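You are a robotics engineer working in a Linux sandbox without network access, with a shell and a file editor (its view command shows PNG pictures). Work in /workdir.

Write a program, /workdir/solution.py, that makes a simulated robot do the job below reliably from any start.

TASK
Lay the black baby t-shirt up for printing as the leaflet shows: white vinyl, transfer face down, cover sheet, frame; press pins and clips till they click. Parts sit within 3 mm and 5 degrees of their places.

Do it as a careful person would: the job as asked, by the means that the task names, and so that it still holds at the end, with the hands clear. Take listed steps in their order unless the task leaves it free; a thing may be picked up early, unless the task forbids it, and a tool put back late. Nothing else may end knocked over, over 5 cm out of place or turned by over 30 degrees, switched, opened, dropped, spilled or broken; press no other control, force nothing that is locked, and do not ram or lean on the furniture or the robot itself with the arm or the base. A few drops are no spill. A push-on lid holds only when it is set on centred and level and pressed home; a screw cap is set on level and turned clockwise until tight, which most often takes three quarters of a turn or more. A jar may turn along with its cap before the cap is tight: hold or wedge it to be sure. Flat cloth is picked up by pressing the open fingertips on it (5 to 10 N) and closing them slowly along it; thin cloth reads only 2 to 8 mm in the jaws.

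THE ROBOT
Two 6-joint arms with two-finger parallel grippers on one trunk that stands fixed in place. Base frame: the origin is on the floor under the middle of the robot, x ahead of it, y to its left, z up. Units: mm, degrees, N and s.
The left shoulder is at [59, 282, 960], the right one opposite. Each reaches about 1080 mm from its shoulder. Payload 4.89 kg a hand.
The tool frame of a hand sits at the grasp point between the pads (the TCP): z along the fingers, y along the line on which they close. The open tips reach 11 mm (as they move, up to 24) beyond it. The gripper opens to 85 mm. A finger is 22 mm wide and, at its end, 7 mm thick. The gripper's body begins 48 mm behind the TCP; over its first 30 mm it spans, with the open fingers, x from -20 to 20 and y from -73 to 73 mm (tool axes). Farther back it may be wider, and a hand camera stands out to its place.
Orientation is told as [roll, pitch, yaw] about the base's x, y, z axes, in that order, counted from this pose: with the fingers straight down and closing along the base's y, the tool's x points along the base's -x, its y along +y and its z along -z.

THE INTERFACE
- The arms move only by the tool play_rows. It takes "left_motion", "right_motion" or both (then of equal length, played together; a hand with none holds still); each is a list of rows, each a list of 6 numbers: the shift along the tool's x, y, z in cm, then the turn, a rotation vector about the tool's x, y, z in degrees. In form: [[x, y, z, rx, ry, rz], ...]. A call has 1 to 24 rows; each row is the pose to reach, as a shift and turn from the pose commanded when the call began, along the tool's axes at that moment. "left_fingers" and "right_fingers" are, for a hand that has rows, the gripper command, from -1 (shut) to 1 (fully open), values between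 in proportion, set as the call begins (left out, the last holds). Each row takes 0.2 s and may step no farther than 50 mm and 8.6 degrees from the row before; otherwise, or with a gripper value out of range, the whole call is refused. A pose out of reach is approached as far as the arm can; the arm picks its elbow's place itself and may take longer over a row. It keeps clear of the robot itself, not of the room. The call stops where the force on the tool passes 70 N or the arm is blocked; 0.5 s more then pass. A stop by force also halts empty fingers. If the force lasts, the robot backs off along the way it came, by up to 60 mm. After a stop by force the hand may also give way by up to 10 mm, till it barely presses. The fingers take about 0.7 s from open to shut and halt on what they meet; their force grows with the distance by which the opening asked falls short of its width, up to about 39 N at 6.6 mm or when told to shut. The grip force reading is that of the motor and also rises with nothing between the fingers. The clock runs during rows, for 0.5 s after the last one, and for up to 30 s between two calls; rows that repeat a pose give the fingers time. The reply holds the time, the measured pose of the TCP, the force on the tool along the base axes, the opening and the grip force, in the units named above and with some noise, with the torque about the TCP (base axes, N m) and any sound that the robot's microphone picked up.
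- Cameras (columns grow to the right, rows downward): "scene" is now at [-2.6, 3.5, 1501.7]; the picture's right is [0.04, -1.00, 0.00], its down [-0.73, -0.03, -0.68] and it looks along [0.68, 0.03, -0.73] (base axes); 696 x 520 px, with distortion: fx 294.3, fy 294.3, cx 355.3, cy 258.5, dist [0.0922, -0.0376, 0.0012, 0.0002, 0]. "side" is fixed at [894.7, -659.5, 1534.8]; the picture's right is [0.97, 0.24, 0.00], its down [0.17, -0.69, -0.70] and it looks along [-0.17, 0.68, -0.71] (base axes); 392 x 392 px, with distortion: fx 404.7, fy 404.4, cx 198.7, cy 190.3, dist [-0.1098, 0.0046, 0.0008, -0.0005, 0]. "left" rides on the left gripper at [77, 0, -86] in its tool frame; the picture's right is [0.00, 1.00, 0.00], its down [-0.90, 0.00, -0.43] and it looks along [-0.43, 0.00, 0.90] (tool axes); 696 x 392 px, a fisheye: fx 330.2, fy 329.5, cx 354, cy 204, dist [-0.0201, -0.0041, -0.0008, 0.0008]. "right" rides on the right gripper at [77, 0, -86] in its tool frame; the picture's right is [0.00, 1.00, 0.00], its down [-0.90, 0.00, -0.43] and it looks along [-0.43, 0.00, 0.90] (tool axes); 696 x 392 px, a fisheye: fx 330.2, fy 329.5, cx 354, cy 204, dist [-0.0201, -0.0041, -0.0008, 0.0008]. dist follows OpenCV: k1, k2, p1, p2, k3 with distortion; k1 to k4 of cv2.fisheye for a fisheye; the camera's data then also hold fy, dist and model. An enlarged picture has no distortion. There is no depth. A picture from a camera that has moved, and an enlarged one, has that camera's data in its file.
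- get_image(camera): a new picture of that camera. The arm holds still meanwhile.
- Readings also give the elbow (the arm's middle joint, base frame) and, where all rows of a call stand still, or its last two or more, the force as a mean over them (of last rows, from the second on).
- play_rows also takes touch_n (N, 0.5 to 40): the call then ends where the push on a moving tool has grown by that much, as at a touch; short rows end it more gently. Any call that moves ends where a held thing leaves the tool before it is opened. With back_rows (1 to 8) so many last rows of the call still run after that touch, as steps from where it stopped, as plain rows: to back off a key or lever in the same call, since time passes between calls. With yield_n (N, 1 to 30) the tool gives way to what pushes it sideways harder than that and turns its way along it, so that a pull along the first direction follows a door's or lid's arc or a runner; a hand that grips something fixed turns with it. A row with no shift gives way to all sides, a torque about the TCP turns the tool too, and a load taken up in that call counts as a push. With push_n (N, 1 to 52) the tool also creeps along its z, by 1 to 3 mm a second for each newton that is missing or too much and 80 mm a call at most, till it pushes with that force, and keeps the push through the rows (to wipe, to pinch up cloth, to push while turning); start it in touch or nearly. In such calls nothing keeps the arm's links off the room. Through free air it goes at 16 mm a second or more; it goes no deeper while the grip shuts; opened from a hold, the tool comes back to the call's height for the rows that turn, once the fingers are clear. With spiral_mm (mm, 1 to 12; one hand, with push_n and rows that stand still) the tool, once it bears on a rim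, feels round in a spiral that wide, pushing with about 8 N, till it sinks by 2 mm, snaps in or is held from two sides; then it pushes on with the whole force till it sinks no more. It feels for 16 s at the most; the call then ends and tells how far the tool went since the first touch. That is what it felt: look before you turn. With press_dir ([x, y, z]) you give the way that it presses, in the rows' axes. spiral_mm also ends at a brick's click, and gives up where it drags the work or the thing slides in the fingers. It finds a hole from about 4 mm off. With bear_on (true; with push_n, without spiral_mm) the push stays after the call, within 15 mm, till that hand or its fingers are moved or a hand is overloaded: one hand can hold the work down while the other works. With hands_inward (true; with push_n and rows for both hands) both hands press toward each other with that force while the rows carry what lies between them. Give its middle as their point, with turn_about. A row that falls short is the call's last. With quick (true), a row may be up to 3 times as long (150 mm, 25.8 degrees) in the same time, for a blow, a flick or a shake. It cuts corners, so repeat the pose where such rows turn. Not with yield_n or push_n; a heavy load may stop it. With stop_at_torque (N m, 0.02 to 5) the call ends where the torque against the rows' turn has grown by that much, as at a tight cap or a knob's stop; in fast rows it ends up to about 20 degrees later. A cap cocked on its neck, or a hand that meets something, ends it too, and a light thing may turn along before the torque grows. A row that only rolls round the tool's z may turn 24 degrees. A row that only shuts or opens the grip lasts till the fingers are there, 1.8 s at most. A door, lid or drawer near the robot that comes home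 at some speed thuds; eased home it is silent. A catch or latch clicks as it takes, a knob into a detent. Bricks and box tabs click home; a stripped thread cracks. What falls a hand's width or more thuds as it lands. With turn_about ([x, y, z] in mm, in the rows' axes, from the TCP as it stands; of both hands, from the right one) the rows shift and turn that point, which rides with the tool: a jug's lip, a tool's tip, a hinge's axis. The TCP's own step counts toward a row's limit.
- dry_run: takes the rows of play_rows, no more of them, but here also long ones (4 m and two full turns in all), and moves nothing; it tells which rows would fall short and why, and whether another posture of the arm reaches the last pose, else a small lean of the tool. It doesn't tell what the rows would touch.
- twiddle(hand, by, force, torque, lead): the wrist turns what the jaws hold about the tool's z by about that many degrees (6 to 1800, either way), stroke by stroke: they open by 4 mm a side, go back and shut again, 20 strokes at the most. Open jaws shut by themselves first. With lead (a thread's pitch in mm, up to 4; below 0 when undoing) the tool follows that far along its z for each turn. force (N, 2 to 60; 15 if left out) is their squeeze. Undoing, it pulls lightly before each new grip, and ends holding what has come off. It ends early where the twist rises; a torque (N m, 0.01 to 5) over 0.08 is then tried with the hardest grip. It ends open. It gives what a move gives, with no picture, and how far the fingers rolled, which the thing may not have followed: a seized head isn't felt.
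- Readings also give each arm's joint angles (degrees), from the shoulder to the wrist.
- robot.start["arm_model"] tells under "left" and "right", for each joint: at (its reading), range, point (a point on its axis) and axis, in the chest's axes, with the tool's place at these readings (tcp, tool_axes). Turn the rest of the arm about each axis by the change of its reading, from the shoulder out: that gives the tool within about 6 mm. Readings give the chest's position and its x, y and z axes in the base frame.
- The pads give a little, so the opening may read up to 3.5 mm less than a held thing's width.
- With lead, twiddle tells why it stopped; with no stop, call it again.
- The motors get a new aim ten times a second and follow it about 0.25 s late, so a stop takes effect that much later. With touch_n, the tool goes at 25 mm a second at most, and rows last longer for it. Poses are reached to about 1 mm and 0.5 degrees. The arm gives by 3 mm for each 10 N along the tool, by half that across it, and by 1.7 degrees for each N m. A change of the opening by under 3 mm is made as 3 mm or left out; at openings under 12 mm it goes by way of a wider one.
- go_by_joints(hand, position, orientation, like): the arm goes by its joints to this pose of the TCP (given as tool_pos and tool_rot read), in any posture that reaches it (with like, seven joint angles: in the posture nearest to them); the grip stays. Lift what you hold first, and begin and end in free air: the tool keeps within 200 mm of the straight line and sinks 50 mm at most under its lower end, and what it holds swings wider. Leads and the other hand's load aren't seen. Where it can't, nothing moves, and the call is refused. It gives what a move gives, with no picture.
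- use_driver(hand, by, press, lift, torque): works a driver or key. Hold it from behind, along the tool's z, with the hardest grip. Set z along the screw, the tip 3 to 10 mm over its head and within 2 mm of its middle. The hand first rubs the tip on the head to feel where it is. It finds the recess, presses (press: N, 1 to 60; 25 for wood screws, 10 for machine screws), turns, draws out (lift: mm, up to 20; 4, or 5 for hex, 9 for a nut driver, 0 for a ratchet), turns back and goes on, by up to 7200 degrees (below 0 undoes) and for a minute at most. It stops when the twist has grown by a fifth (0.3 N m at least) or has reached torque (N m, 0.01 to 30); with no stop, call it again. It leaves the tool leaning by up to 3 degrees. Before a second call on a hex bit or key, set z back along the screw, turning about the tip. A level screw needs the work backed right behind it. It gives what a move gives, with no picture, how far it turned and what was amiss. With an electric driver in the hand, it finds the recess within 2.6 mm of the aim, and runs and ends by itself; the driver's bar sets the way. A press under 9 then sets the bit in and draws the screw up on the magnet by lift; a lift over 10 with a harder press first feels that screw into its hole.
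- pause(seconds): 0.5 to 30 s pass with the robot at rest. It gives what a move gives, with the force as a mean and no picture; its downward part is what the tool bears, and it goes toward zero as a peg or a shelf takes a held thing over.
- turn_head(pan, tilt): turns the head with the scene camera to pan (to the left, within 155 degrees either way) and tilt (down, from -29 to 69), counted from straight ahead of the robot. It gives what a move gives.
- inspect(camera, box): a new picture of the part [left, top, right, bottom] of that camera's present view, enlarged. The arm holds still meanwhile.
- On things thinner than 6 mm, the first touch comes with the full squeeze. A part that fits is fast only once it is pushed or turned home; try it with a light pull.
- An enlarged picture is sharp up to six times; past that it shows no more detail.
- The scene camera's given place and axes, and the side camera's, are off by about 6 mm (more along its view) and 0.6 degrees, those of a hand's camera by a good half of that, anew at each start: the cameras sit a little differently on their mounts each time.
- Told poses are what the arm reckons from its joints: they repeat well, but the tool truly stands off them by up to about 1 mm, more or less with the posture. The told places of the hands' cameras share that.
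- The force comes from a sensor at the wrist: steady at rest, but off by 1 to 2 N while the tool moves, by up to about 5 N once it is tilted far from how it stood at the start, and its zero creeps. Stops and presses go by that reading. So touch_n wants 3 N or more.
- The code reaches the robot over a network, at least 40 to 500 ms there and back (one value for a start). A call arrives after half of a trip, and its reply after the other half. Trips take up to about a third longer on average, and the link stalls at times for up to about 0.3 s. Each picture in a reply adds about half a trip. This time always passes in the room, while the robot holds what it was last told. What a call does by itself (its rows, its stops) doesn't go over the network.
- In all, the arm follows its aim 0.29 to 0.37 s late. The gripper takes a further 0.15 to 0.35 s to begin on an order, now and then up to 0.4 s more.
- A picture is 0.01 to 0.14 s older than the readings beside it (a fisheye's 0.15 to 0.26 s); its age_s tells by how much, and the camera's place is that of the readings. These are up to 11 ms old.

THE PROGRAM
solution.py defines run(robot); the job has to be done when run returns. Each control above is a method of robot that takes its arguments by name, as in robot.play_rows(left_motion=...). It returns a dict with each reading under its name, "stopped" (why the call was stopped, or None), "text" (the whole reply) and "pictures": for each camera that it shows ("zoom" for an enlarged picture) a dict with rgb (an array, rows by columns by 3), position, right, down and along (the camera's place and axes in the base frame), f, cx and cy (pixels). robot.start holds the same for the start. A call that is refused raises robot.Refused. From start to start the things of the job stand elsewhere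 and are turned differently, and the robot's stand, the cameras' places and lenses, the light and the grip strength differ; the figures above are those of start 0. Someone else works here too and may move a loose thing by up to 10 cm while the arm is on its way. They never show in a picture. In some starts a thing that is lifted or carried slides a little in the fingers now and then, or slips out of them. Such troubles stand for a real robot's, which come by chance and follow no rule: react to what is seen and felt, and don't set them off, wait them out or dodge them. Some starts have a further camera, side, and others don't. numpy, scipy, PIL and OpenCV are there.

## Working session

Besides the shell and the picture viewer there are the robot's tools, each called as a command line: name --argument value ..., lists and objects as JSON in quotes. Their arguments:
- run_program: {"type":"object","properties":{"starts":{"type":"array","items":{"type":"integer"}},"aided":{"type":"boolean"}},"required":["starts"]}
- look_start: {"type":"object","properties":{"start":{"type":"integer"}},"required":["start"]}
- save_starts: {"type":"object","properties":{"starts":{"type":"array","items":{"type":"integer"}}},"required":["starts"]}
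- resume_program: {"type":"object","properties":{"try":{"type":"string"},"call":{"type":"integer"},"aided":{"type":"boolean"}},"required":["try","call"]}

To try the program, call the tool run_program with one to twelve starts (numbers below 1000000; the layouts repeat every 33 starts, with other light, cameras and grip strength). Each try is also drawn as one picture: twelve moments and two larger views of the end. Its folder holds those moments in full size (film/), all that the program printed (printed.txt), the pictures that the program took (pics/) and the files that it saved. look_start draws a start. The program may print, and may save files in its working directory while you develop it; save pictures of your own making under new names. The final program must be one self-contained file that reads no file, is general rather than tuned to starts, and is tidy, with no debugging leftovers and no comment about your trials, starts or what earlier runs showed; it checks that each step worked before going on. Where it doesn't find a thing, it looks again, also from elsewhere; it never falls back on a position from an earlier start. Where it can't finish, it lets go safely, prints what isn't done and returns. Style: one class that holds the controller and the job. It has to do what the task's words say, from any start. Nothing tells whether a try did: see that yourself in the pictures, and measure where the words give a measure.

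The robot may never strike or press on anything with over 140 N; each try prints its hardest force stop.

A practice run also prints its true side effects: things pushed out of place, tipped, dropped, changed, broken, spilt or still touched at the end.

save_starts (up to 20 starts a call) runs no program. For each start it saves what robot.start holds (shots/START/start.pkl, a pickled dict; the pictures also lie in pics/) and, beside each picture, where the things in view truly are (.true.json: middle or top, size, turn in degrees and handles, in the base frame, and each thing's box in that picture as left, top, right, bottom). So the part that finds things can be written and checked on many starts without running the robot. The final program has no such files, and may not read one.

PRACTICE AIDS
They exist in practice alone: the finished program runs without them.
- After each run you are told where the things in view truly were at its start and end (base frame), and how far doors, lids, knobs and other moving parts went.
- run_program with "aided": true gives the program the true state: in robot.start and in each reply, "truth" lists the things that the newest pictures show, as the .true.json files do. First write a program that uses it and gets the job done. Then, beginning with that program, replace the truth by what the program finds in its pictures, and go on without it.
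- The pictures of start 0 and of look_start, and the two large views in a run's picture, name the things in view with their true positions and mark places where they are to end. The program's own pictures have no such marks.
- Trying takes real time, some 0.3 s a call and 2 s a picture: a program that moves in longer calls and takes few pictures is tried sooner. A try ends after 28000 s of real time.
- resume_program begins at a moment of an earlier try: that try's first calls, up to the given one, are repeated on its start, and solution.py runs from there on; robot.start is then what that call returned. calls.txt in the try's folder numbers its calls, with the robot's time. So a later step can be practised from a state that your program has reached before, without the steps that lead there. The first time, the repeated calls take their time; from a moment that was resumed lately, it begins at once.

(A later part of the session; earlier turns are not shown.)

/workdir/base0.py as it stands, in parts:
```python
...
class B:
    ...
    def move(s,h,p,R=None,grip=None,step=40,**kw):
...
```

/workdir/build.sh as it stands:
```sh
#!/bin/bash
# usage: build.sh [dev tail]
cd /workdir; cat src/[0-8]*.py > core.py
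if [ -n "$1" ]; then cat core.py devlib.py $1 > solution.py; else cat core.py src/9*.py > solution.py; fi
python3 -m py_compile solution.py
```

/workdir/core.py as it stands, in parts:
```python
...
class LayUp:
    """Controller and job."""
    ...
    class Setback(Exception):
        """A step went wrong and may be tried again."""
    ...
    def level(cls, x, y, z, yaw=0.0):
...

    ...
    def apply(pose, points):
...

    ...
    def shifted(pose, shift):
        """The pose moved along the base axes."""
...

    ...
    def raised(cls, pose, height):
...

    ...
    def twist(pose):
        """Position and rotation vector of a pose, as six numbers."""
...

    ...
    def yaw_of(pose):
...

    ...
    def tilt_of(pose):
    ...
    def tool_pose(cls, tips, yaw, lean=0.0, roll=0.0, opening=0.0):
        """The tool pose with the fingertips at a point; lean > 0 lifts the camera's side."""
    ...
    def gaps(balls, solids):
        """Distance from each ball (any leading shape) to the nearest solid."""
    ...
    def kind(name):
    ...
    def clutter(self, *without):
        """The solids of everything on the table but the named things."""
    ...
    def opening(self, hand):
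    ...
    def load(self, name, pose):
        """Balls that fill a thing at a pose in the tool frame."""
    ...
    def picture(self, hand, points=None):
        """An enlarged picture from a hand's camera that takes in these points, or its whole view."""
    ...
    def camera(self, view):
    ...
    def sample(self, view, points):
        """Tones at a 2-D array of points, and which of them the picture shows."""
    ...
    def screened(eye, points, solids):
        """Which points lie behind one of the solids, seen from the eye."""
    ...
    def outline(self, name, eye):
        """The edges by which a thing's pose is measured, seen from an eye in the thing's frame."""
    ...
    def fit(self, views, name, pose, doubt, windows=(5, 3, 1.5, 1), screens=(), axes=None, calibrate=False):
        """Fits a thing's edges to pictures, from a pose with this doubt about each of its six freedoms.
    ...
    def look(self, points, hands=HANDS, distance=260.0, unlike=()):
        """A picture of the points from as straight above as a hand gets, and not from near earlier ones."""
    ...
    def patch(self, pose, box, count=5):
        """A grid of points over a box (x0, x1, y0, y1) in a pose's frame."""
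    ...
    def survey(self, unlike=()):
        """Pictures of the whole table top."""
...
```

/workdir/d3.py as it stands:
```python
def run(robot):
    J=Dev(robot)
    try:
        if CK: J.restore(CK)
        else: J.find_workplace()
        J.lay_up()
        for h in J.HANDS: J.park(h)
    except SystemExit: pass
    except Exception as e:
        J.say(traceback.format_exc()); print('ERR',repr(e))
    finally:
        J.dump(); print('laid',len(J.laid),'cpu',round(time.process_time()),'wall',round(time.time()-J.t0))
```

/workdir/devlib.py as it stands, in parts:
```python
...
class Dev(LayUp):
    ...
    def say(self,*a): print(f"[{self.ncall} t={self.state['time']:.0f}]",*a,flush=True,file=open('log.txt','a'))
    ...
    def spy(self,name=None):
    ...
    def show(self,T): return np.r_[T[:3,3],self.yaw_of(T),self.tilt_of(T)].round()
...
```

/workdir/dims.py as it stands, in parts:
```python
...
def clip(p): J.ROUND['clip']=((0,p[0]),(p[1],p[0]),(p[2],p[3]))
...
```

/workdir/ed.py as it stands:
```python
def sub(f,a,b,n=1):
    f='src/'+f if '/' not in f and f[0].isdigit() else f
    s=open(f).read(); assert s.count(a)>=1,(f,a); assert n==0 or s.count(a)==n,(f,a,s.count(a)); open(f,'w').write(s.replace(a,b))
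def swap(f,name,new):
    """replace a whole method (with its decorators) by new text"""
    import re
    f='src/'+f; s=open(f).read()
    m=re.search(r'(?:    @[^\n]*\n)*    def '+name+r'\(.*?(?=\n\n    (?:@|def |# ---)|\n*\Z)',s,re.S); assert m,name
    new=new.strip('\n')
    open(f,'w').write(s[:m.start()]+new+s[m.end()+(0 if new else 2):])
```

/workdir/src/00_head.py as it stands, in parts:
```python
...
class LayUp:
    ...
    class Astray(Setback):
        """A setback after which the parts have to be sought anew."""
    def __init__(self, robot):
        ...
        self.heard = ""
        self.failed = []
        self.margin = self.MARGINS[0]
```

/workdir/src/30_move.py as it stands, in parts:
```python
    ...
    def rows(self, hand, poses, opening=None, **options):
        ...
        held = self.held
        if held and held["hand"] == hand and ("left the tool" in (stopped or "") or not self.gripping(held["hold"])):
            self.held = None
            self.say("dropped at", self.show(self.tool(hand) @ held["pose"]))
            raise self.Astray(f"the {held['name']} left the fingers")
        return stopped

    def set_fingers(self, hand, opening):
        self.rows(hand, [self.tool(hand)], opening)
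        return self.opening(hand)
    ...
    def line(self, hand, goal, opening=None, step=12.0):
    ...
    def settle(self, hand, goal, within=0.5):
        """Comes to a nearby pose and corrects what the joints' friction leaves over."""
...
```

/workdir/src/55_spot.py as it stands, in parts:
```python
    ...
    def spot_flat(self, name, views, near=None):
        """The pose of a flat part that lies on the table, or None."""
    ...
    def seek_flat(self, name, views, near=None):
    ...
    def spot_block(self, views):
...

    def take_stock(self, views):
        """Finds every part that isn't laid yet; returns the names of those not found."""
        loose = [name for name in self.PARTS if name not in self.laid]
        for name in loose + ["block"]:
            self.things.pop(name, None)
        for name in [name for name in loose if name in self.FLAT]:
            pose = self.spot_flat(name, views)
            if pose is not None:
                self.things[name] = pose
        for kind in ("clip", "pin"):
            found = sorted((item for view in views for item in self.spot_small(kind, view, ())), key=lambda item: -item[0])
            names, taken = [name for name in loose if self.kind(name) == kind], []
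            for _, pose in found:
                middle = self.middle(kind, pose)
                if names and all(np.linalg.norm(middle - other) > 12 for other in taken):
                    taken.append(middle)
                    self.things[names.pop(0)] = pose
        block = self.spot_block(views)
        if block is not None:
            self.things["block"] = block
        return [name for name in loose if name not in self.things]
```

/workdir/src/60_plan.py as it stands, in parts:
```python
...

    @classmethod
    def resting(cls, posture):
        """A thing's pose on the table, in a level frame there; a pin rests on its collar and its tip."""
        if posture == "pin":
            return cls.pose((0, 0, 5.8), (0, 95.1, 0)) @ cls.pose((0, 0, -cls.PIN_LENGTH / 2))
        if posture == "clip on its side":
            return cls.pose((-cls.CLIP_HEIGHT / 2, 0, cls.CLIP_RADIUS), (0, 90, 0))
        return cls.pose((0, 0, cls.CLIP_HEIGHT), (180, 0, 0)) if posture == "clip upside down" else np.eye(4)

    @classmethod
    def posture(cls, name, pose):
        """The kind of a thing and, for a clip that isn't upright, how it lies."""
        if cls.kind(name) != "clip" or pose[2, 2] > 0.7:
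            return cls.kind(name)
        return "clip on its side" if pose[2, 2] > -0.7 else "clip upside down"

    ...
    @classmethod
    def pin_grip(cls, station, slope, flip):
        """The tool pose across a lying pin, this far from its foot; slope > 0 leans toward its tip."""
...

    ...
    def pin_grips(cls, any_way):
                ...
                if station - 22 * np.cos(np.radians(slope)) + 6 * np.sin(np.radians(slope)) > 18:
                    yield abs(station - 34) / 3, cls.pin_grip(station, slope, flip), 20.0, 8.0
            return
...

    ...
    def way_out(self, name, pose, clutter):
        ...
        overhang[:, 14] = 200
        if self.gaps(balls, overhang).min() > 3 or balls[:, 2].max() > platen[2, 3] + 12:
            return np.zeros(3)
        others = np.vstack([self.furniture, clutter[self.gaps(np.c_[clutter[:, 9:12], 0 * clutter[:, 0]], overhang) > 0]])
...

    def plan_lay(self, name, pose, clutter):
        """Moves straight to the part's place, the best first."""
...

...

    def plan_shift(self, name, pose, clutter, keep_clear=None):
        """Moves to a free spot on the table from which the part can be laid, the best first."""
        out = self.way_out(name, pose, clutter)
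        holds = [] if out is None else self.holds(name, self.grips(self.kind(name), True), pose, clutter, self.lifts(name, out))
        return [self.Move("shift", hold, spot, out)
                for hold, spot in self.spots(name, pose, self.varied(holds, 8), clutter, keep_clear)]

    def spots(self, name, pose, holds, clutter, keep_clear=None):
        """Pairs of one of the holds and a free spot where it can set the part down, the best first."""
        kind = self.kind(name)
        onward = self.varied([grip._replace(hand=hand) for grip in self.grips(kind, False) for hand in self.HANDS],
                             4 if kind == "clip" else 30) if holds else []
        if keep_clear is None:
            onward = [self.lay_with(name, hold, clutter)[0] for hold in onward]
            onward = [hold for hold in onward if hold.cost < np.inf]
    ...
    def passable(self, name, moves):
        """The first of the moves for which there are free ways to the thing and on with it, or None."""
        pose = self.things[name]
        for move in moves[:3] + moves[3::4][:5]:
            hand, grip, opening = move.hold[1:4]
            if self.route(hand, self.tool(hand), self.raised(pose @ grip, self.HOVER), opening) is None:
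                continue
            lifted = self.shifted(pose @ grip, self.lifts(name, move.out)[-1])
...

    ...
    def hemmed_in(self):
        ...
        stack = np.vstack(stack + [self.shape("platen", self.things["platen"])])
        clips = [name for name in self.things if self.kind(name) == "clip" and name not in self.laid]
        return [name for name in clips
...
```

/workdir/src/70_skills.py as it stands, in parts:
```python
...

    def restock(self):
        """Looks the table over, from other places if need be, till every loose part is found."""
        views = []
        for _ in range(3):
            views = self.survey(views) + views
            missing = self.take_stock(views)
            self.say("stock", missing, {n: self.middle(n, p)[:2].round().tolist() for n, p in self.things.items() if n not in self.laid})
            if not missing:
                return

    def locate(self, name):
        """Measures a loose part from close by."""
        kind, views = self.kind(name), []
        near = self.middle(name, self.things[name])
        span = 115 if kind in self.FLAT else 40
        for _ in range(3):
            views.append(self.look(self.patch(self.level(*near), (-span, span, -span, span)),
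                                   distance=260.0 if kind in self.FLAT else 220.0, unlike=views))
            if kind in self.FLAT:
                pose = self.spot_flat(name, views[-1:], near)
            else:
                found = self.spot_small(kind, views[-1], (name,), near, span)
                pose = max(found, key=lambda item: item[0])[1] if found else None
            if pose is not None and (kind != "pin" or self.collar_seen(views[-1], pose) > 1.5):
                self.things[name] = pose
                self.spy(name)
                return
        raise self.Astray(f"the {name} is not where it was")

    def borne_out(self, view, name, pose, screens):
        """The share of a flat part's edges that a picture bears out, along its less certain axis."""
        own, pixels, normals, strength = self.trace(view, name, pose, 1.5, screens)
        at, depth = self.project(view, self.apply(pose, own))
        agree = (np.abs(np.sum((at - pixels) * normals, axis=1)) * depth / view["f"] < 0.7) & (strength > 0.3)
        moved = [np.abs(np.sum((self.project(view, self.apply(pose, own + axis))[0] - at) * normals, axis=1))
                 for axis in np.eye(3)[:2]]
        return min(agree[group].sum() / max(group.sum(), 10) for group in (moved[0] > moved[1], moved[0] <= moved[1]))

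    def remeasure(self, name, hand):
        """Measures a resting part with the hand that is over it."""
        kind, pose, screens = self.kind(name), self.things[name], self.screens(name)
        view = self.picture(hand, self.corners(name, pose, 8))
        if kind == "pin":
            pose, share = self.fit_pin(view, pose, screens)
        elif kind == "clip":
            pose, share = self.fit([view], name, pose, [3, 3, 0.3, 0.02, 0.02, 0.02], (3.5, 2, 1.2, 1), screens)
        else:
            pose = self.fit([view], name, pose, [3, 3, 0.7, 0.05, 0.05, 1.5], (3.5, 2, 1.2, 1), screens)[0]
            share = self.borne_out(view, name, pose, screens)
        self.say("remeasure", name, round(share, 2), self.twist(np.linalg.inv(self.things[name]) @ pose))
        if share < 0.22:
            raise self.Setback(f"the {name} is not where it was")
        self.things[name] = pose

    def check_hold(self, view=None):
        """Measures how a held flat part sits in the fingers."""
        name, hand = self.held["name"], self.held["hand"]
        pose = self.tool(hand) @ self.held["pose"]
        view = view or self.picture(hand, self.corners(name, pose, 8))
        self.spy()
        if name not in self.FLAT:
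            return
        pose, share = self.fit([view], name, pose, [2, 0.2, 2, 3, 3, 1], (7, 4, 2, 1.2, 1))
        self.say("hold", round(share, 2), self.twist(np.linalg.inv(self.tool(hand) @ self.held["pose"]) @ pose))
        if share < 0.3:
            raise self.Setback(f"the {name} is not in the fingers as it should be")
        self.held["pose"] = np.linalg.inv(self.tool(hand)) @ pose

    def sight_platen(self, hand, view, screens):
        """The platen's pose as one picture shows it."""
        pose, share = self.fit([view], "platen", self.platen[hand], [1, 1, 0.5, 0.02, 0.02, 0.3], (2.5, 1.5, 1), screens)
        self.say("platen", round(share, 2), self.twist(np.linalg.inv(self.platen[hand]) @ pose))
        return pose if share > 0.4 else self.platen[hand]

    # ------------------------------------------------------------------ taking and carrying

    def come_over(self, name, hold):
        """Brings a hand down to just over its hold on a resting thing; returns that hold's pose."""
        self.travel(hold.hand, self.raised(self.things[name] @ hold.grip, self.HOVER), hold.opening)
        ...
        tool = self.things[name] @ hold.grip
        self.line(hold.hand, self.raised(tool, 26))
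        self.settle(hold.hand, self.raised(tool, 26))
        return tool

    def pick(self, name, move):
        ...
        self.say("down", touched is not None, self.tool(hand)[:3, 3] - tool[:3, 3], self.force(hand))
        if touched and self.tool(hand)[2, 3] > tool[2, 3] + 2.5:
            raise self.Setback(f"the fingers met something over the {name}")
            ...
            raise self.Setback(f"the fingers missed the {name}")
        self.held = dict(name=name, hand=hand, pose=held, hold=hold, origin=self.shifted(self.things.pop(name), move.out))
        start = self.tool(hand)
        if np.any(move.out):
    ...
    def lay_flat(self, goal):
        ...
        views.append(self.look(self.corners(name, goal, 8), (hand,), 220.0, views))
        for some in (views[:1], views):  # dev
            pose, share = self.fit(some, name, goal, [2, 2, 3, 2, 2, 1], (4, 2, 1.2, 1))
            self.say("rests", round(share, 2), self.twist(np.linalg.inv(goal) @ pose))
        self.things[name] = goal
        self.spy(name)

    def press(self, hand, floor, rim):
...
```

View /workdir/v/m.png

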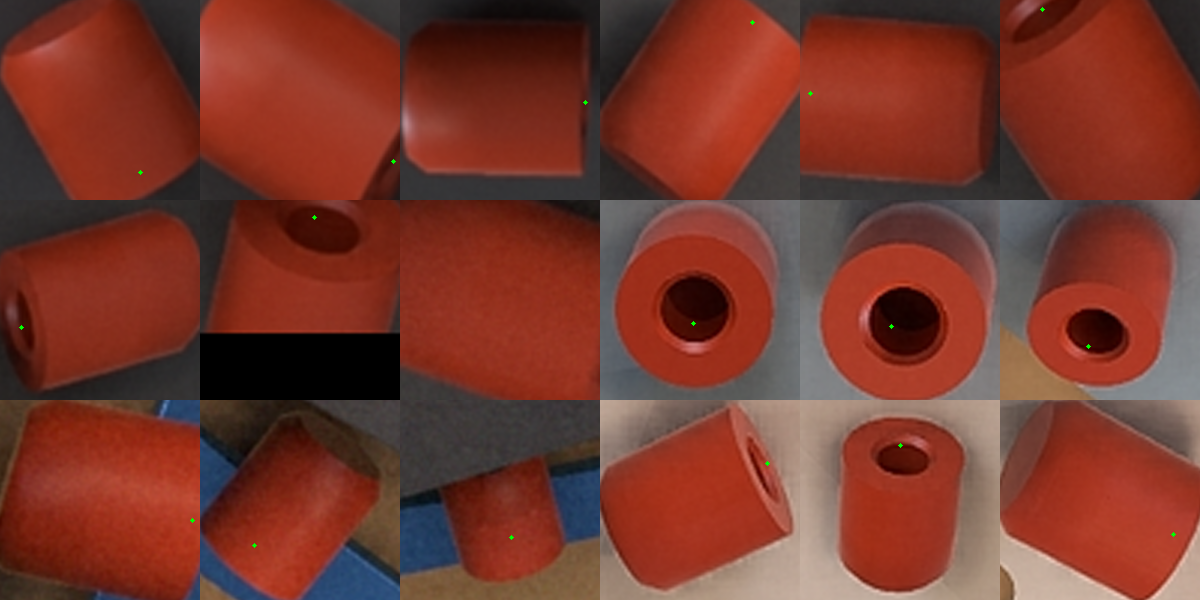

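```bash
cd /workdir && python3 - <<'E'
from ed import *
swap('60_plan.py','pin_grip','''
    @classmethod
    def lying_grip(cls, station, slope, flip, length=PIN_LENGTH):
        """The tool pose across a lying pin or clip, this far from its foot; slope > 0 leans toward its top."""
        sine, cosine = np.sin(np.radians(slope)), np.cos(np.radians(slope))
        along = station - length / 2 - 11 * cosine * np.clip(slope / 25, -1, 1)
        return cls.tool_pose((along, 0, 0.8 + 11 * abs(sine)), flip, -slope if flip else slope)
''')
sub('60_plan.py','cls.pin_grip(','cls.lying_grip(',0)
sub('60_plan.py','''    @classmethod
    def pin_grips(''','''    @classmethod
    def tipping_grips(cls, posture):
        """Slanting grips by which a clip is turned from its side to upright, or from upside down to its side."""
        own = np.linalg.inv(cls.resting("clip on its side"))
        for slope, flip in itertools.product(range(30, 66, 5), (0, 180)):
            grip = cls.lying_grip(22 * np.cos(np.radians(slope)) + 2, slope, flip, cls.CLIP_HEIGHT)
            yield abs(slope - 50) / 3, grip if posture == "clip on its side" else own @ grip, 26.0, 16.0

    @classmethod
    def pin_grips(''')
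swap('60_plan.py','grips','''
    @classmethod
    @functools.cache
    def grips(cls, posture, any_way):
        """Grips on a resting thing, without a hand, the best first: those by which it can be laid or, if asked, any."""
        if posture in cls.FLAT:
            found = cls.tab_grips(posture, any_way)
        elif posture in cls.ROUND:
            found = (cls.pin_grips if posture == "pin" else cls.clip_grips)(any_way)
        else:
            found = cls.tipping_grips(posture)
        back = np.linalg.inv(cls.resting(posture))
        return sorted((cls.Hold(cost, None, back @ grip, opening, width) for cost, grip, opening, width in found),
                      key=lambda hold: hold.cost)
''')
sub('60_plan.py','''        if self.gaps(balls, overhang).min() > 3 or balls[:, 2].max() > platen[2, 3] + 12:
''','''        balls = balls[balls[:, 2] < platen[2, 3] - 6]
        if not len(balls) or self.gaps(balls, overhang).min() > 3:
''')
swap('60_plan.py','plan_lay','''
    def takes(self, name, pose, clutter, any_way):
        """The holds by which a resting thing can be lifted, and its way out."""
        out = self.way_out(name, pose, clutter)
        if out is None:
            return [], None
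        return self.holds(name, self.grips(self.posture(name, pose), any_way), pose, clutter, self.lifts(name, out)), out

    def plan_lay(self, name, pose, clutter):
        """Moves straight to the part's place, the best first."""
        if self.posture(name, pose) != self.kind(name):
            return []
        holds, out = self.takes(name, pose, clutter, False)
        options = [self.lay_with(name, hold, clutter) for hold in (self.varied(holds, 6) if "clip" in name else holds[:40])]
        return [self.Move("lay", hold, goal, out) for hold, goal in sorted(options, key=lambda option: option[0].cost)
                if hold.cost < np.inf]
''')
swap('60_plan.py','plan_shift','''
    def plan_shift(self, name, pose, clutter, keep_clear=None):
        """Moves to a free spot on the table from which the part can be laid, the best first."""
        holds, out = self.takes(name, pose, clutter, True)
        return [self.Move("shift", hold, spot, out)
                for hold, spot in self.spots(name, pose, self.varied(holds, 8), clutter, keep_clear)]
''')
sub('60_plan.py','''        kind = self.kind(name)
        onward = self.varied([grip._replace(hand=hand) for grip in self.grips(kind, False) for hand in self.HANDS],
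                             4 if kind == "clip" else 30) if holds else []
        if keep_clear is None:
''','''        kind = "clip on its side" if self.posture(name, pose) == "clip upside down" else self.kind(name)
        onward = self.varied([grip._replace(hand=hand) for grip in self.grips(kind, False) for hand in self.HANDS],
                             4 if kind == "clip" else 30) if holds else []
        if keep_clear is None and kind == self.kind(name):
''')
sub('60_plan.py','''        pose = self.things[name]
        small = [other''','''        pose = self.things[name]
        if self.posture(name, pose) == "clip upside down":
            turned = [pose @ self.level(0, 0, 0, yaw) for yaw in range(0, 360, 30)]
            pose = self.things[name] = max(turned, key=lambda pose: len(self.takes(name, pose, self.clutter(name), True)[0]))
        small = [other''')
sub('60_plan.py','''        clips = [name for name in self.things if self.kind(name) == "clip" and name not in self.laid]''',
'''        clips = [name for name, pose in self.things.items() if self.posture(name, pose) == "clip"]''')
swap('70_skills.py','check_hold','''
    def check_hold(self, view=None):
        """Checks that the held part still sits in the fingers and, if it is flat, measures how."""
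        name, hand = self.held["name"], self.held["hand"]
        tool = self.tool(hand)
        if abs(self.opening(hand) - self.held["width"]) > 1.5:
            raise self.Setback(f"the {name} has shifted in the fingers")
        if name not in self.FLAT:
            return
        view = view or self.picture(hand, self.corners(name, tool @ self.held["pose"], 8))
        pose, share = None, 0.3
        for slide, swing in ((0, 0), (5, 0), (10, 0), (2, 8), (2, -8), (8, 8), (8, -8)):
            guess = self.raised(tool @ self.pose(turn=(0, swing, 0)) @ self.held["pose"], -slide)
            fitted = self.fit([view], name, guess, [3, 0.3, 3, 2.5, 4, 1], (7, 4, 2, 1.2, 1), axes=tool)
            if fitted[1] > share + 0.03 * (pose is not None):
                pose, share = fitted
            if share > 0.85:
                break
        if pose is None:
            raise self.Setback(f"the {name} is not in the fingers as it should be")
        self.say("hold", round(share, 2), self.twist(np.linalg.inv(tool @ self.held["pose"]) @ pose))
        self.held["pose"] = np.linalg.inv(tool) @ pose
        self.spy()
''')
E
./build.sh d3.py; cat > t11.py <<'E'
from t8 import *
import glob,os
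rows=[]
for r in sorted(glob.glob('runs/026_*')+glob.glob('runs/025_*')):
    r=os.path.basename(r)
    if not os.path.exists(f'runs/{r}/log.pkl'): continue
    f=lambda v:v['held'] and v['held']['name'] in LayUp.FLAT and v['tag'][-2] in('check_hold','aim_flat')
    J,V=load(r,f); J.say=lambda *a:None; J.spy=lambda *a:None
    for v in V:
        if 'tones' not in v: continue
        name=v['held']['name']; ts=[t for t in v['truth'] if NM.get(t['name'])==name]
        if not ts: continue
        J.held=dict(v['held'],hold=J.Hold(*v['held']['hold']),width=v['opening']); J.tool=lambda h:v['tool']; J.opening=lambda h:v['opening']
        p0=v['tool']@J.held['pose']; po,so=J.fit([v],name,p0,[2,.2,2,3,3,1],(7,4,2,1.2,1),axes=p0)
        J.say=lambda *a:rows.append(a[1])
        try: J.check_hold(v)
        except J.Setback: print(r,name,'fail'); continue
        p=v['tool']@J.held['pose']; e=ts[0]['centre']-centre(J,name,p); eo=ts[0]['centre']-centre(J,name,po)
        if np.linalg.norm(centre(J,name,p)-centre(J,name,po))>.8 or np.abs(e).max()>2: print(r,v['n'],name,J.held['hold'].width,'old',eo.round(1),round(so,2),'new',e.round(1),rows[-1],'tilt',ts[0]['tilt'],round(J.tilt_of(p),1))
    del V
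print(len(rows),np.percentile(rows,[0,10,50,90]))
E
python3 t11.py
```

```text
025_start34 145 pad 3.0 old [ 0.  -0.3 -0.8] 0.96 new [ 0.  -0.1 -1.9] 0.95 tilt 0 0.5
025_start35 69 pad 3.0 old [ 0.4 -0.  -1.2] 0.96 new [ 0.2  0.1 -2.3] 0.94 tilt 0 0.5
025_start35 71 pad 3.0 old [ 0.5 -0.7 -2.2] 0.76 new [-0.  -0.8 -2.5] 0.86 tilt 0 0.1
025_start36 68 pad 3.0 old [ 0.5 -0.5 -1. ] 0.89 new [ 0.2 -0.2 -2.1] 0.96 tilt 1 1.1
025_start39 103 pad 3.0 old [ 0.6 -0.9  0.3] 0.89 new [ 1.1 -1.7  1.3] 0.95 tilt 0 1.1
025_start39 105 pad 3.0 old [ 0.1 -0.8  1.3] 0.69 new [ 0.3 -3.8 -0.9] 0.86 tilt 1 0.7
025_start40 71 pad 3.0 old [ 1.   0.3 -2. ] 0.84 new [ 1.1  0.2 -2.2] 0.87 tilt 0 0.3
025_start40 158 pad 3.0 old [ 0.5 -0.3 -1.5] 0.93 new [ 0.3  0.  -2.9] 0.96 tilt 1 1.3
025_start40 160 pad 3.0 old [ 1.   0.7 -2.4] 0.75 new [ 0.6  0.7 -2.4] 0.77 tilt 1 1.0
025_start40 197 pad 3.0 old [ 0.5  0.2 -1.4] 0.97 new [ 0.5  0.4 -2.1] 0.97 tilt 1 0.5
025_start50 70 pad 3.0 old [ 0.5  1.3 -2.9] 0.48 new [ 0.7 -0.2 -0.3] 0.86 tilt 5 4.5
025_start50 72 pad 3.0 old [ 0.4 -0.6 -0.9] 0.72 new [-0.4 -0.6 -1. ] 0.93 tilt 4 4.8
026_start37 66 pad 26 old [-1.3 -0.8  0.1] 0.78 new [-0.5 -1.9  0.1] 0.75 tilt 0 0.6
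026_start37 272 shirt 3.0 old [-0.6  0.7 -0.7] 0.93 new [-0.   0.6  0.3] 0.8 tilt 0 1.0
026_start37 277 shirt 3.0 old [ 0.  -0.6 -0.2] 0.98 new [ 0.4 -0.7 -1. ] 0.91 tilt 2 0.2
026_start37 376 cover 1.2 old [-0.1 -0.5 -0.4] 0.77 new [-0.5 -1.3  0.8] 0.9 tilt 0 0.5
026_start37 378 cover 1.2 old [-0.1 -0.4 -0.4] 0.74 new [-0.6 -1.3  0.9] 0.87 tilt 0 0.6
026_start37 401 frame 3.0 old [ 0.4 -1.   0.5] 0.79 new [0.9 0.3 0.2] 0.8 tilt 0 0.3
026_start41 74 pad 3.0 old [ 0.8  0.  -2.2] 0.9 new [ 0.6  0.1 -2.4] 0.91 tilt 0 0.5
026_start41 188 shirt 36 old [-1.   0.5 -1.3] 0.45 new [ 0.   0.8 -5.8] 0.87 tilt 0 5.3
026_start41 190 shirt 36 old [-0.5  0.4 -1.5] 0.45 new [ 0.5  0.4 11.9] 0.54 tilt 2 8.2
026_start41 208 shirt 3.0 old [ 0.  -0.2 -1.5] 0.84 new [-0.2  0.2 -0.2] 0.86 tilt 0 0.7
026_start41 210 shirt 3.0 old [ 0.4 -0.6 -2.2] 0.84 new [ 0.4 -0.6 -2.1] 0.84 tilt 1 0.4
026_start41 235 vinyl 1.2 old [ 0.2  1.1 -1.5] 0.69 new [ 0.5  0.4 -2.5] 0.75 tilt 0 0.7
026_start41 237 vinyl 1.2 old [-0.3  1.4 -0.3] 0.72 new [ 0.   0.6 -1.4] 0.82 tilt 0 0.2
026_start41 257 transfer 1.2 old [ 0.   0.7 -7.9] 0.5 new [ 0.1 -0.  -1.1] 0.96 tilt 1 0.8
026_start41 259 transfer 1.2 old [ 0.3  0.2 -7.8] 0.33 new [ 0.7 -0.4 -0.9] 0.89 tilt 2 1.2
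026_start41 304 frame 3.0 old [0.8 1.5 0. ] 0.83 new [0.1 0.5 0.7] 0.79 tilt 1 0.2
026_start42 89 pad 3.0 old [ 0.   0.2 -0.3] 0.67 new [ 0.7 -0.2 -0.7] 0.93 tilt 0 0.8
026_start42 92 pad 3.0 old [ 0.8 -0.9 -0.3] 0.77 new [ 0.1 -0.5 -1.6] 0.99 tilt 1 1.7
026_start42 282 shirt 3.0 old [ 1.3 -1.  -1.3] 0.82 new [ 0.2 -0.8 -1.1] 0.83 tilt 0 0.8
026_start42 284 shirt 3.0 old [ 0.8  0.9 -3.5] 0.59 new [ 1.3 -0.3 -0.5] 0.9 tilt 1 0.7
026_start42 286 shirt 3.0 old [ 0.5  0.8 -2.3] 0.64 new [ 0.6 -0.1 -0.3] 0.81 tilt 0 0.4
026_start42 310 vinyl 1.2 old [ 0.9 -0.6 -0.2] 0.93 new [ 1.2 -1.1 -1.3] 0.94 tilt 0 0.3
026_start42 312 vinyl 1.2 old [ 1.1 -0.   0. ] 0.98 new [ 1.1 -0.6 -0.9] 0.96 tilt 0 0.5
026_start42 414 frame 3.0 old [-0.4  0.6 -0.8] 0.57 new [-1.2  0.3 -0. ] 0.61 tilt 0 0.4
026_start43 75 pad 3.0 old [ 0.7 -0.6 -0.6] 0.91 new [ 0.3 -0.3 -1.7] 0.98 tilt 0 0.5
026_start43 267 shirt 3.0 old [ 0.3 -0.7 -1.2] 0.96 new [ 0.  -0.8 -0. ] 0.98 tilt 0 0.3
026_start43 269 shirt 3.0 old [ 0.4 -1.  -1.9] 0.87 new [ 0.5 -1.1 -1. ] 0.93 tilt 1 0.5
026_start43 327 transfer 1.2 old [ 0.9 -0.2 -0.6] 0.82 new [ 0.6 -0.5  0.2] 0.91 tilt 0 0.5
026_start44 70 pad 3.0 old [ 0.4 -0.  -2.4] 0.77 new [ 0.   0.  -2.5] 0.87 tilt 1 0.6
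026_start44 72 pad 3.0 old [ 0.7 -0.6 -2.1] 0.79 new [ 0.6 -0.6 -2. ] 0.78 tilt 1 0.1
026_start44 296 vinyl 1.2 old [-0.5  0.7 -1.9] 0.99 new [-0.6  0.4 -2.3] 0.94 tilt 0 0.2
026_start44 298 vinyl 1.2 old [ 0.2  1.5 -0.6] 0.97 new [ 0.2  1.1 -1.3] 0.98 tilt 1 0.3
026_start44 366 frame 3.0 old [-0.6  0.1 -0.2] 0.6 new [-1.1  0.6  0.6] 0.58 tilt 0 0.6
026_start44 368 frame 3.0 old [-0.4  0.  -0.4] 0.64 new [ 0.7 -0.6 -0.5] 0.64 tilt 0 0.5
026_start45 90 pad 3.0 old [ 0.4 -0.3 -1.3] 0.84 new [ 0.1 -0.1 -2.2] 0.92 tilt 1 1.0
026_start45 223 shirt 3.0 old [ 0.6 -0.7  0.8] 0.83 new [ 0.5 -1.2 -0.8] 0.82 tilt 1 1.1
026_start45 243 shirt 3.0 old [ 0.1 -0.8 -1.2] 0.75 new [ 0.3 -1.4  1. ] 0.89 tilt 1 1.8
026_start45 272 vinyl 1.2 old [-0.2  1.  -0.5] 0.98 new [-0.1  0.6 -1.4] 0.95 tilt 0 0.3
026_start45 297 transfer 1.2 old [-0.3 -0.2  0.2] 0.83 new [-1.  -0.1  0.8] 0.75 tilt 0 1.7
026_start46 75 pad 26 old [-0.2 -0.2  0.8] 0.75 new [-0.2  1.1  0.3] 0.88 tilt 1 0.4
026_start46 91 pad 3.0 old [-0.4 -0.5 -1.4] 0.74 new [-0.3  0.3 -1.3] 0.95 tilt 0 1.0
026_start46 379 frame 3.0 old [-0.   1.6 -0.3] 0.7 new [-0.2  1.4  2. ] 0.73 tilt 0 0.8
026_start46 381 frame 3.0 old [ 0.7  0.6 -0.9] 0.5 new [-0.6  0.6 -2.5] 0.75 tilt 1 1.4
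026_start46 383 frame 3.0 old [ 0.8  0.9 -0.2] 0.52 new [-0.4  0.2 -2.4] 0.74 tilt 1 0.5
026_start47 70 pad 3.0 old [-0.  -0.8 -2. ] 0.99 new [-0.3 -0.7 -2.3] 0.98 tilt 0 0.3
026_start47 74 pad 3.0 old [ 0.6 -0.3 -2.7] 0.9 new [ 0.5 -0.2 -2.8] 0.92 tilt 1 0.1
026_start47 199 shirt 3.0 old [-1.3 -0.4 -2.9] 0.84 new [-0.3  0.1 -0.7] 0.78 tilt 0 0.4
026_start47 201 shirt 3.0 old [-0.8  0.2 -1.4] 0.88 new [-0.8 -0.4 -2.6] 0.8 tilt 4 0.4
026_start47 222 shirt 3.0 old [-0.  -0.8 -6.9] 0.7 new [ 0.3 -0.7 -1.5] 0.89 tilt 2 1.3
026_start47 224 shirt 3.0 old [ 0.7 -1.1 -5.6] 0.78 new [ 0.7 -0.7 -1.6] 0.92 tilt 3 2.1
026_start47 307 transfer 1.2 old [ 0.2 -2.  -0.8] 0.84 new [ 0.2 -0.8  0.1] 0.97 tilt 0 0.3
026_start47 309 transfer 1.2 old [ 0.3 -2.8 -1.5] 0.82 new [ 0.2 -1.  -0.1] 0.98 tilt 0 0.6
026_start47 328 cover 1.2 old [ 0.2  0.9 -2.9] 0.63 new [-0.2 -0.7 -0.2] 0.91 tilt 4 4.0
026_start47 353 frame 3.0 old [ 0.7 -1.3 -0.8] 0.62 new [-1.4 -0.4  1.9] 0.59 tilt 0 0.9
026_start47 355 frame 3.0 old [ 1.4 -0.2 -1.2] 0.71 new [ 1.5 -1.2 -1.2] 0.62 tilt 1 0.2
026_start47 357 frame 3.0 old [0.9 0.5 0.5] 0.73 new [-0.2  0.   1. ] 0.76 tilt 1 0.4
215 [0.54 0.77 0.92 0.99]
```

```bash
cd /workdir && python3 - <<'E'
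from ed import *
sub('70_skills.py','''[3, 0.3, 3, 2.5, 4, 1], (7, 4, 2, 1.2, 1), axes=tool)''','''[2, 0.3 + self.held["width"] / 12, 2, 2.5, 4, 1], (7, 4, 2, 1.2, 1), axes=tool)''')
sub('30_move.py','''        if held and held["hand"] == hand and ("left the tool" in (stopped or "") or not self.gripping(held["hold"])):
            self.held = None
            self.say("dropped at", self.show(self.tool(hand) @ held["pose"]))
            raise self.Astray(f"the {held['name']} left the fingers")
        return stopped
''','''        if held and held["hand"] == hand and ("left the tool" in (stopped or "") or not self.gripping(held["hold"])):
            name, pose, self.held = held["name"], self.tool(hand) @ held["pose"], None
            self.say("dropped at", self.show(pose))
            under = self.level(*pose[:2, 3], self.table[2, 3], self.yaw_of(pose))
            self.things[name] = under @ self.resting(self.kind(name))
            raise self.Setback(f"the {name} left the fingers")
        return stopped
''')
sub('00_head.py','''        self.failed = []
''','''        self.failed = []
        self.upset = None
''')
swap('55_spot.py','take_stock','''
    def take_stock(self, views):
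        """Finds the parts that aren't laid yet; returns the names of those not found."""
        before = {name: self.things.pop(name) for name in self.loose() + ["block"] if name in self.things}
        for name in [name for name in self.loose() if name in self.FLAT]:
            pose = self.spot_flat(name, views)
            if pose is not None:
                self.things[name] = pose
        for kind in ("clip", "pin"):
            found = sorted((item for view in views for item in self.spot_small(kind, view, ())), key=lambda item: -item[0])
            names, taken = self.loose(kind), []
            for _, pose in found:
                middle = self.middle(kind, pose)
                if names and all(np.linalg.norm(middle - other) > 12 for other in taken):
                    taken.append(middle)
                    self.things[names.pop(0)] = pose
        for name in sorted(set(self.loose()) - set(self.things), key=lambda name: (name not in self.FLAT, name)):
            pose = (self.seek_flat if name in self.FLAT else self.seek_small)(name, views)
            if pose is not None:
                self.things[name] = pose
        block = self.spot_block(views)
        if block is not None:
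            self.things["block"] = block
        missing = [name for name in self.loose() if name not in self.things]
        self.things = {**{name: pose for name, pose in before.items() if self.kind(name) not in self.ROUND}, **self.things}
        return missing
''')
swap('70_skills.py','restock','''
    def restock(self):
        """Looks the table over, from other places if need be, till every loose part is found."""
        views = []
        for _ in range(3):
            views = self.survey(views) + views
            missing = self.take_stock(views)
            self.say("stock", missing, {n: self.middle(n, p)[:2].round().tolist() for n, p in self.things.items() if n not in self.laid})
            if not missing or (self.laid and self.kind(self.loose()[0]) not in map(self.kind, missing)):
                return
''')
swap('70_skills.py','locate','''
    def locate(self, name):
        """Measures a loose part from close by; after a mishap from several sides, since it may then lie anyhow."""
        kind, views, flat = self.kind(name), [], name in self.FLAT
        near = self.middle(name, self.things[name])
        plain = all(self.kind(other) != kind for other, _ in self.failed)
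        for _ in range(4):
            span = (115 if flat else 40) + 35 * (not plain or len(views) > 0)
            views.append(self.look(self.patch(self.level(*near), (-span, span, -span, span)),
                                   distance=260.0 if flat else 220.0, unlike=views))
            pose = None
            if plain and flat:
                pose = self.spot_flat(name, views[-1:], near)
            elif plain:
                found = self.spot_small(kind, views[-1], (name,), near, span)
                pose = max(found, key=lambda item: item[0])[1] if found else None
                if pose is not None and kind == "pin" and self.collar_seen(views[-1], pose) < 1.5:
                    pose = None
            if (pose is None or self.posture(name, pose) != kind) and len(views) > 1:
                pose = self.seek_flat(name, views, near) if flat else self.seek_small(name, views, near, 130)
            if pose is not None and (len(views) > 1 or self.posture(name, pose) == kind):
                self.things[name] = pose
                self.spy(name)
                return
        raise self.Astray(f"the {name} is not where it was")
''')
swap('70_skills.py','remeasure','''
    def remeasure(self, name, hand):
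        """Measures a resting part with the hand that is over it, unless other things hide it."""
        kind, pose, screens = self.kind(name), self.things[name], self.screens(name)
        view = self.picture(hand, self.corners(name, pose, 8))
        if kind in self.ROUND:
            eye = self.camera(view)[:3, 3]
            edges = self.apply(pose, self.outline(name, self.apply(np.linalg.inv(pose), eye))[:, :3])
            if np.mean(self.sample(view, edges[None])[1] & ~self.screened(eye, edges, screens)) < 0.55:
                self.say("remeasure", name, "hidden")
                return
        if kind == "pin":
            pose, share = self.fit_pin(view, pose, screens)
        elif kind == "clip":
            turn = 4 if self.posture(name, pose) == "clip on its side" else 0.02
            pose, share = self.fit([view], name, pose, [3, 3, 0.3, 0.02, 0.02, turn], (3.5, 2, 1.2, 1), screens)
        else:
            screens = screens if self.tilt_of(pose) < 1 else self.furniture
            pose = self.fit([view], name, pose, [3, 3, 0.7, 0.05, 0.05, 1.5], (3.5, 2, 1.2, 1), screens)[0]
            share = self.borne_out(view, name, pose, screens)
        self.say("remeasure", name, round(share, 2), self.twist(np.linalg.inv(self.things[name]) @ pose))
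        if share < 0.22:
            raise self.Setback(f"the {name} is not where it was")
        self.things[name] = pose
''')
sub('70_skills.py','''        self.line(hold.hand, self.raised(tool, 26))
        self.settle(hold.hand, self.raised(tool, 26))
        return tool
''','''        over = self.shifted(tool, 26 * self.things[name][:3, 2]) if name in self.FLAT else self.raised(tool, 26)
        if self.line(hold.hand, over) or self.settle(hold.hand, over):
            raise self.Setback(f"the hand was stopped over the {name}")
        return tool
''')
sub('70_skills.py','''        if touched and self.tool(hand)[2, 3] > tool[2, 3] + 2.5:''','''        if touched and self.tool(hand)[2, 3] > tool[2, 3] + {"pin": 2.5, "clip": 4.0}.get(kind, 6.0):''')
sub('70_skills.py','''        self.held = dict(name=name, hand=hand, pose=held, hold=hold, origin=self.shifted(self.things.pop(name), move.out))
''','''        self.held = dict(name=name, hand=hand, pose=held, hold=hold, width=self.opening(hand),
                         origin=self.shifted(self.things.pop(name), move.out))
''')
sub('70_skills.py','''        for some in (views[:1], views):  # dev
            pose, share = self.fit(some, name, goal, [2, 2, 3, 2, 2, 1], (4, 2, 1.2, 1))
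            self.say("rests", round(share, 2), self.twist(np.linalg.inv(goal) @ pose))
        self.things[name] = goal
        self.spy(name)
''','''        if not self.rests(views, name, goal):
            raise self.Setback(f"the {name} does not lie in its place")
        self.things[name] = goal
        self.spy(name)

    def rests(self, views, name, place):
        """Whether pictures show a flat part lying in its place."""
        pose, share = self.fit(views, name, place, [2, 2, 3, 2, 2, 1], (4, 2, 1.2, 1))
        error = np.linalg.inv(place) @ pose
        highest = self.patch(error, self.FLAT[name]["plates"][0], 2)[:, 2].max()
        allowed = (3.0 if name == "pad" else 5.5) + 0.5 * sum(other == name for other, _ in self.failed)
        self.say("rests", round(share, 2), self.twist(error), round(highest, 1))
        return share > 0.45 and np.linalg.norm(error[:2, 3]) < 2.5 and abs(self.yaw_of(error)) < 2.5 and highest < allowed
''')
E
grep -h "rests" runs/026_*/log.txt | awk 'NR%2==0' | head -50; grep -hE "width|lifted" runs/026_start4[125]/log.txt | cut -c1-60 | head -50
```

```text
[130 t=311] rests 0.84 [0.85 0.38 1.19 0.03 0.66 0.03]
[286 t=659] rests 0.77 [ 0.4   0.33  0.08 -0.06 -0.28  0.06]
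[339 t=770] rests 0.91 [ 0.91  0.52  0.59  0.06 -0.15  0.15]
[366 t=815] rests 0.9 [ 0.57  0.34  0.65  0.24 -0.43 -0.11]
[388 t=852] rests 0.87 [-1.04  1.14 -0.35  0.09  0.01  0.32]
[417 t=904] rests 0.7 [-0.45 -0.82  0.34  0.12  0.38 -0.15]
[85 t=204] rests 0.69 [-0.45 -0.25  1.06 -0.19 -0.13 -0.01]
[219 t=497] rests 0.81 [-0.27 -0.52 -0.21 -0.37 -0.02 -0.52]
[244 t=553] rests 0.78 [-0.35  0.02  0.92  0.5   0.13 -0.06]
[268 t=606] rests 0.85 [ 0.04  0.63  1.62  0.21  0.04 -0.71]
[294 t=663] rests 0.78 [-0.98 -0.29  0.06  0.85  0.21 -0.31]
[318 t=709] rests 0.87 [ 0.3  -0.47  0.55 -0.1  -0.29  0.22]
[103 t=229] rests 0.89 [-0.72 -0.05  0.92 -0.07 -0.16 -0.32]
[296 t=633] rests 0.8 [-0.88 -1.47 -0.26  0.03 -0.1   0.07]
[320 t=673] rests 0.77 [ 0.13 -0.36 -0.16  0.76  0.   -0.31]
[344 t=717] rests 0.84 [-1.35  0.13  0.32  0.1  -0.17  0.29]
[369 t=759] rests 0.86 [-0.47 -0.05 -0.27  0.14 -0.01  0.35]
[427 t=892] rests 0.66 [ 0.5   0.03  0.09 -0.    0.29 -0.19]
[84 t=186] rests 0.82 [ 0.3  -0.    0.29 -0.15 -0.22 -0.13]
[280 t=613] rests 0.78 [ 0.2   0.28 -0.3  -0.1  -0.86 -0.19]
[313 t=681] rests 0.92 [-0.12  0.41  0.02  0.37 -0.12 -0.21]
[339 t=732] rests 0.84 [ 0.39  0.24  0.72  0.09 -0.2  -0.37]
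[80 t=186] rests 0.81 [-0.61  0.29  0.71  0.23  0.64  0.03]
[284 t=660] rests 0.69 [-0.53 -0.07  0.61 -0.18 -0.79 -0.52]
[307 t=702] rests 0.72 [-0.49  0.55  0.74  1.01  0.11 -0.44]
[332 t=752] rests 0.69 [-0.1   0.39  1.1   0.18 -0.17 -0.2 ]
[356 t=794] rests 0.73 [ 0.32  0.93 -0.31  0.91 -0.24  0.16]
[378 t=832] rests 0.75 [-0.21  0.02  0.47 -0.19 -0.35  0.31]
[103 t=268] rests 0.71 [-0.32  0.54  0.2  -0.32  0.22  0.1 ]
[256 t=655] rests 0.78 [ 0.51 -0.05 -0.15 -0.27 -0.65 -0.58]
[285 t=715] rests 0.74 [-0.24  0.3   0.    1.03 -0.02  0.14]
[312 t=772] rests 0.89 [ 0.12  0.59  0.46  0.55 -0.41  0.12]
[336 t=821] rests 0.81 [-0.4   0.73  0.1   0.41 -0.22 -0.13]
[358 t=866] rests 0.78 [ 0.09  0.39 -0.28 -0.02  0.15  0.14]
[110 t=253] rests 0.73 [-0.51  0.28  0.92  0.06  0.48  0.1 ]
[279 t=572] rests 0.64 [-0.73 -0.1  -0.1   0.08 -0.19  0.11]
[310 t=632] rests 0.86 [-0.2   0.48 -0.07  0.2   0.03 -0.12]
[336 t=678] rests 0.9 [-0.02  0.45  0.51  0.27 -0.27  0.01]
[361 t=719] rests 0.85 [-0.37  0.87 -0.3   0.2  -0.09 -0.03]
[392 t=785] rests 0.77 [ 0.44  0.42  0.74  0.15 -0.06  0.17]
[82 t=191] rests 0.61 [-0.06  0.07  0.17  0.1   0.7   0.24]
[272 t=624] rests 0.78 [ 0.22  0.49  0.09 -0.08  0.05  0.18]
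[295 t=664] rests 0.74 [ 0.23  0.57  0.14  0.59  0.03 -0.02]
[316 t=704] rests 0.68 [ 0.12  0.1   0.82  0.06 -0.01  0.06]
[339 t=743] rests 0.77 [-0.95  0.41 -0.12  0.32  0.29 -0.14]
[368 t=794] rests 0.8 [ 0.06 -0.65 -0.01 -0.47 -0.06  0.04]
[67 t=169] width 3.2 34.3 [0.2 0.3 0.8]
[69 t=173] lifted 3.2 [-0.2  0.1 -0.2] [-0.01, -0.09, 0.0]
[96 t=237] width 8.0 38.6 [ 0.6 -1.2 -0.3]
[98 t=241] lifted 8.0 [ 0.7 -1.2 -1.3] [0.27, 0.08, 0.06]
[133 t=310] width 47.2 18.2 [ 0.   0.1 -0.3]
[135 t=314] lifted 47.2 [0.1 0.3 0. ] [-0.06, 0.01, 0.01]
[154 t=361] width 7.6 39.0 [-2.2 -0.8 -2.1]
[156 t=365] lifted 7.6 [-1.5 -0.4 -3. ] [0.31, -0.22, -0.08]
[185 t=426] width 36.0 38.0 [-0.8 -0.2  0.9]
[187 t=430] lifted 36.0 [-0.5 -0.7 -0.6] [0.09, 0.03, 0.0]
[202 t=464] width 2.8 34.3 [-0.7  0.1  0.7]
[204 t=468] lifted 2.8 [-0.6  0.  -1.1] [-0.02, 0.0, 0.0]
[230 t=527] width 0.8 31.8 [-0.1  0.4  0.2]
[232 t=531] lifted 0.8 [ 0.   0.2 -0.9] [-0.01, 0.01, 0.0]
[252 t=572] width 0.8 31.4 [-0.2  0.1  0.1]
[254 t=576] lifted 0.8 [-0.4  0.7 -0.8] [-0.11, -0.05, 0.01]
[279 t=638] width 0.8 31.3 [-0.5 -0.4  0.7]
[281 t=642] lifted 0.8 [-0.5  0.   0.3] [0.0, -0.03, 0.01]
[301 t=680] width 3.2 34.4 [-0.6 -0.7  0.7]
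[303 t=684] lifted 2.8 [-0.7 -0.7 -1.2] [0.28, -0.05, 0.05]
[327 t=734] width 15.9 38.9 [-0.6 -0.1  1.7]
[329 t=738] lifted 15.9 [-0.6 -0.1  0.4] [0.04, -0.07, 0.01]
[357 t=792] width 15.6 39.1 [-0.9 -0.1  1.9]
[359 t=796] lifted 15.6 [-0.3 -0.2  0.6] [0.02, -0.03, 0.01]
[386 t=845] width 15.6 38.7 [-0.7  0.3  1.6]
[388 t=849] lifted 15.6 [-0.8  0.4  0.3] [-0.04, -0.12, 0.0]
[424 t=916] width 15.6 38.7 [-0.4  0.2  1.7]
[426 t=920] lifted 15.6 [-1.1  0.1  0.1] [0.0, -0.13, -0.02]
[65 t=154] width 21.2 50.3 [-1.5  0.   2.5]
[69 t=162] lifted 21.2 [-0.2  0.  -1.3] [0.02, 0.02, -0.01]
[86 t=202] width 3.2 44.8 [ 0.  -1.1  0.5]
[88 t=206] lifted 3.2 [-0.3 -0.2 -1.2] [0.07, 0.01, 0.0]
[112 t=254] width 8.0 50.0 [ 0.5 -0.3  0.5]
[114 t=257] lifted 8.0 [ 0.7 -0.2  0.1] [-0.01, 0.02, 0.0]
[151 t=327] width 12.8 49.5 [0.2 0.1 0.7]
[153 t=330] lifted 12.8 [-0.4  0.1 -0.7] [-0.02, -0.06, 0.01
[171 t=373] width 8.0 49.8 [-1.4  0.6  0.9]
[173 t=376] lifted 8.0 [-0.8  0.1 -0.8] [-0.07, -0.06, 0.05]
[212 t=452] width 16.0 50.1 [0.4 0.9 2.8]
[214 t=455] lifted 16.0 [-0.1  0.2 -0.4] [-0.03, 0.0, -0.02]
[257 t=557] width 2.7 44.8 [-0.2  0.   0.4]
[259 t=560] lifted 2.7 [-0.1  0.  -1. ] [0.01, -0.09, -0.02]
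[279 t=607] width 2.7 45.1 [-0.3 -2.   1.3]
[281 t=610] lifted 2.7 [ 0.1 -1.6 -0.1] [0.17, 0.05, 0.05]
[305 t=651] width 0.9 42.3 [-0.2 -1.2  1. ]
[307 t=654] lifted 0.9 [ 0.2 -0.5  0.2] [0.08, 0.05, 0.0]
[327 t=691] width 0.9 42.3 [-0.4 -0.6  0.9]
[329 t=695] lifted 0.9 [ 0.2 -1.1  0.4] [0.16, 0.03, 0.01]
[351 t=732] width 0.9 42.2 [ 0.  -1.4  1.2]
[353 t=736] lifted 0.9 [-1.  -1.1 -0.2] [0.16, -0.12, 0.0]
```

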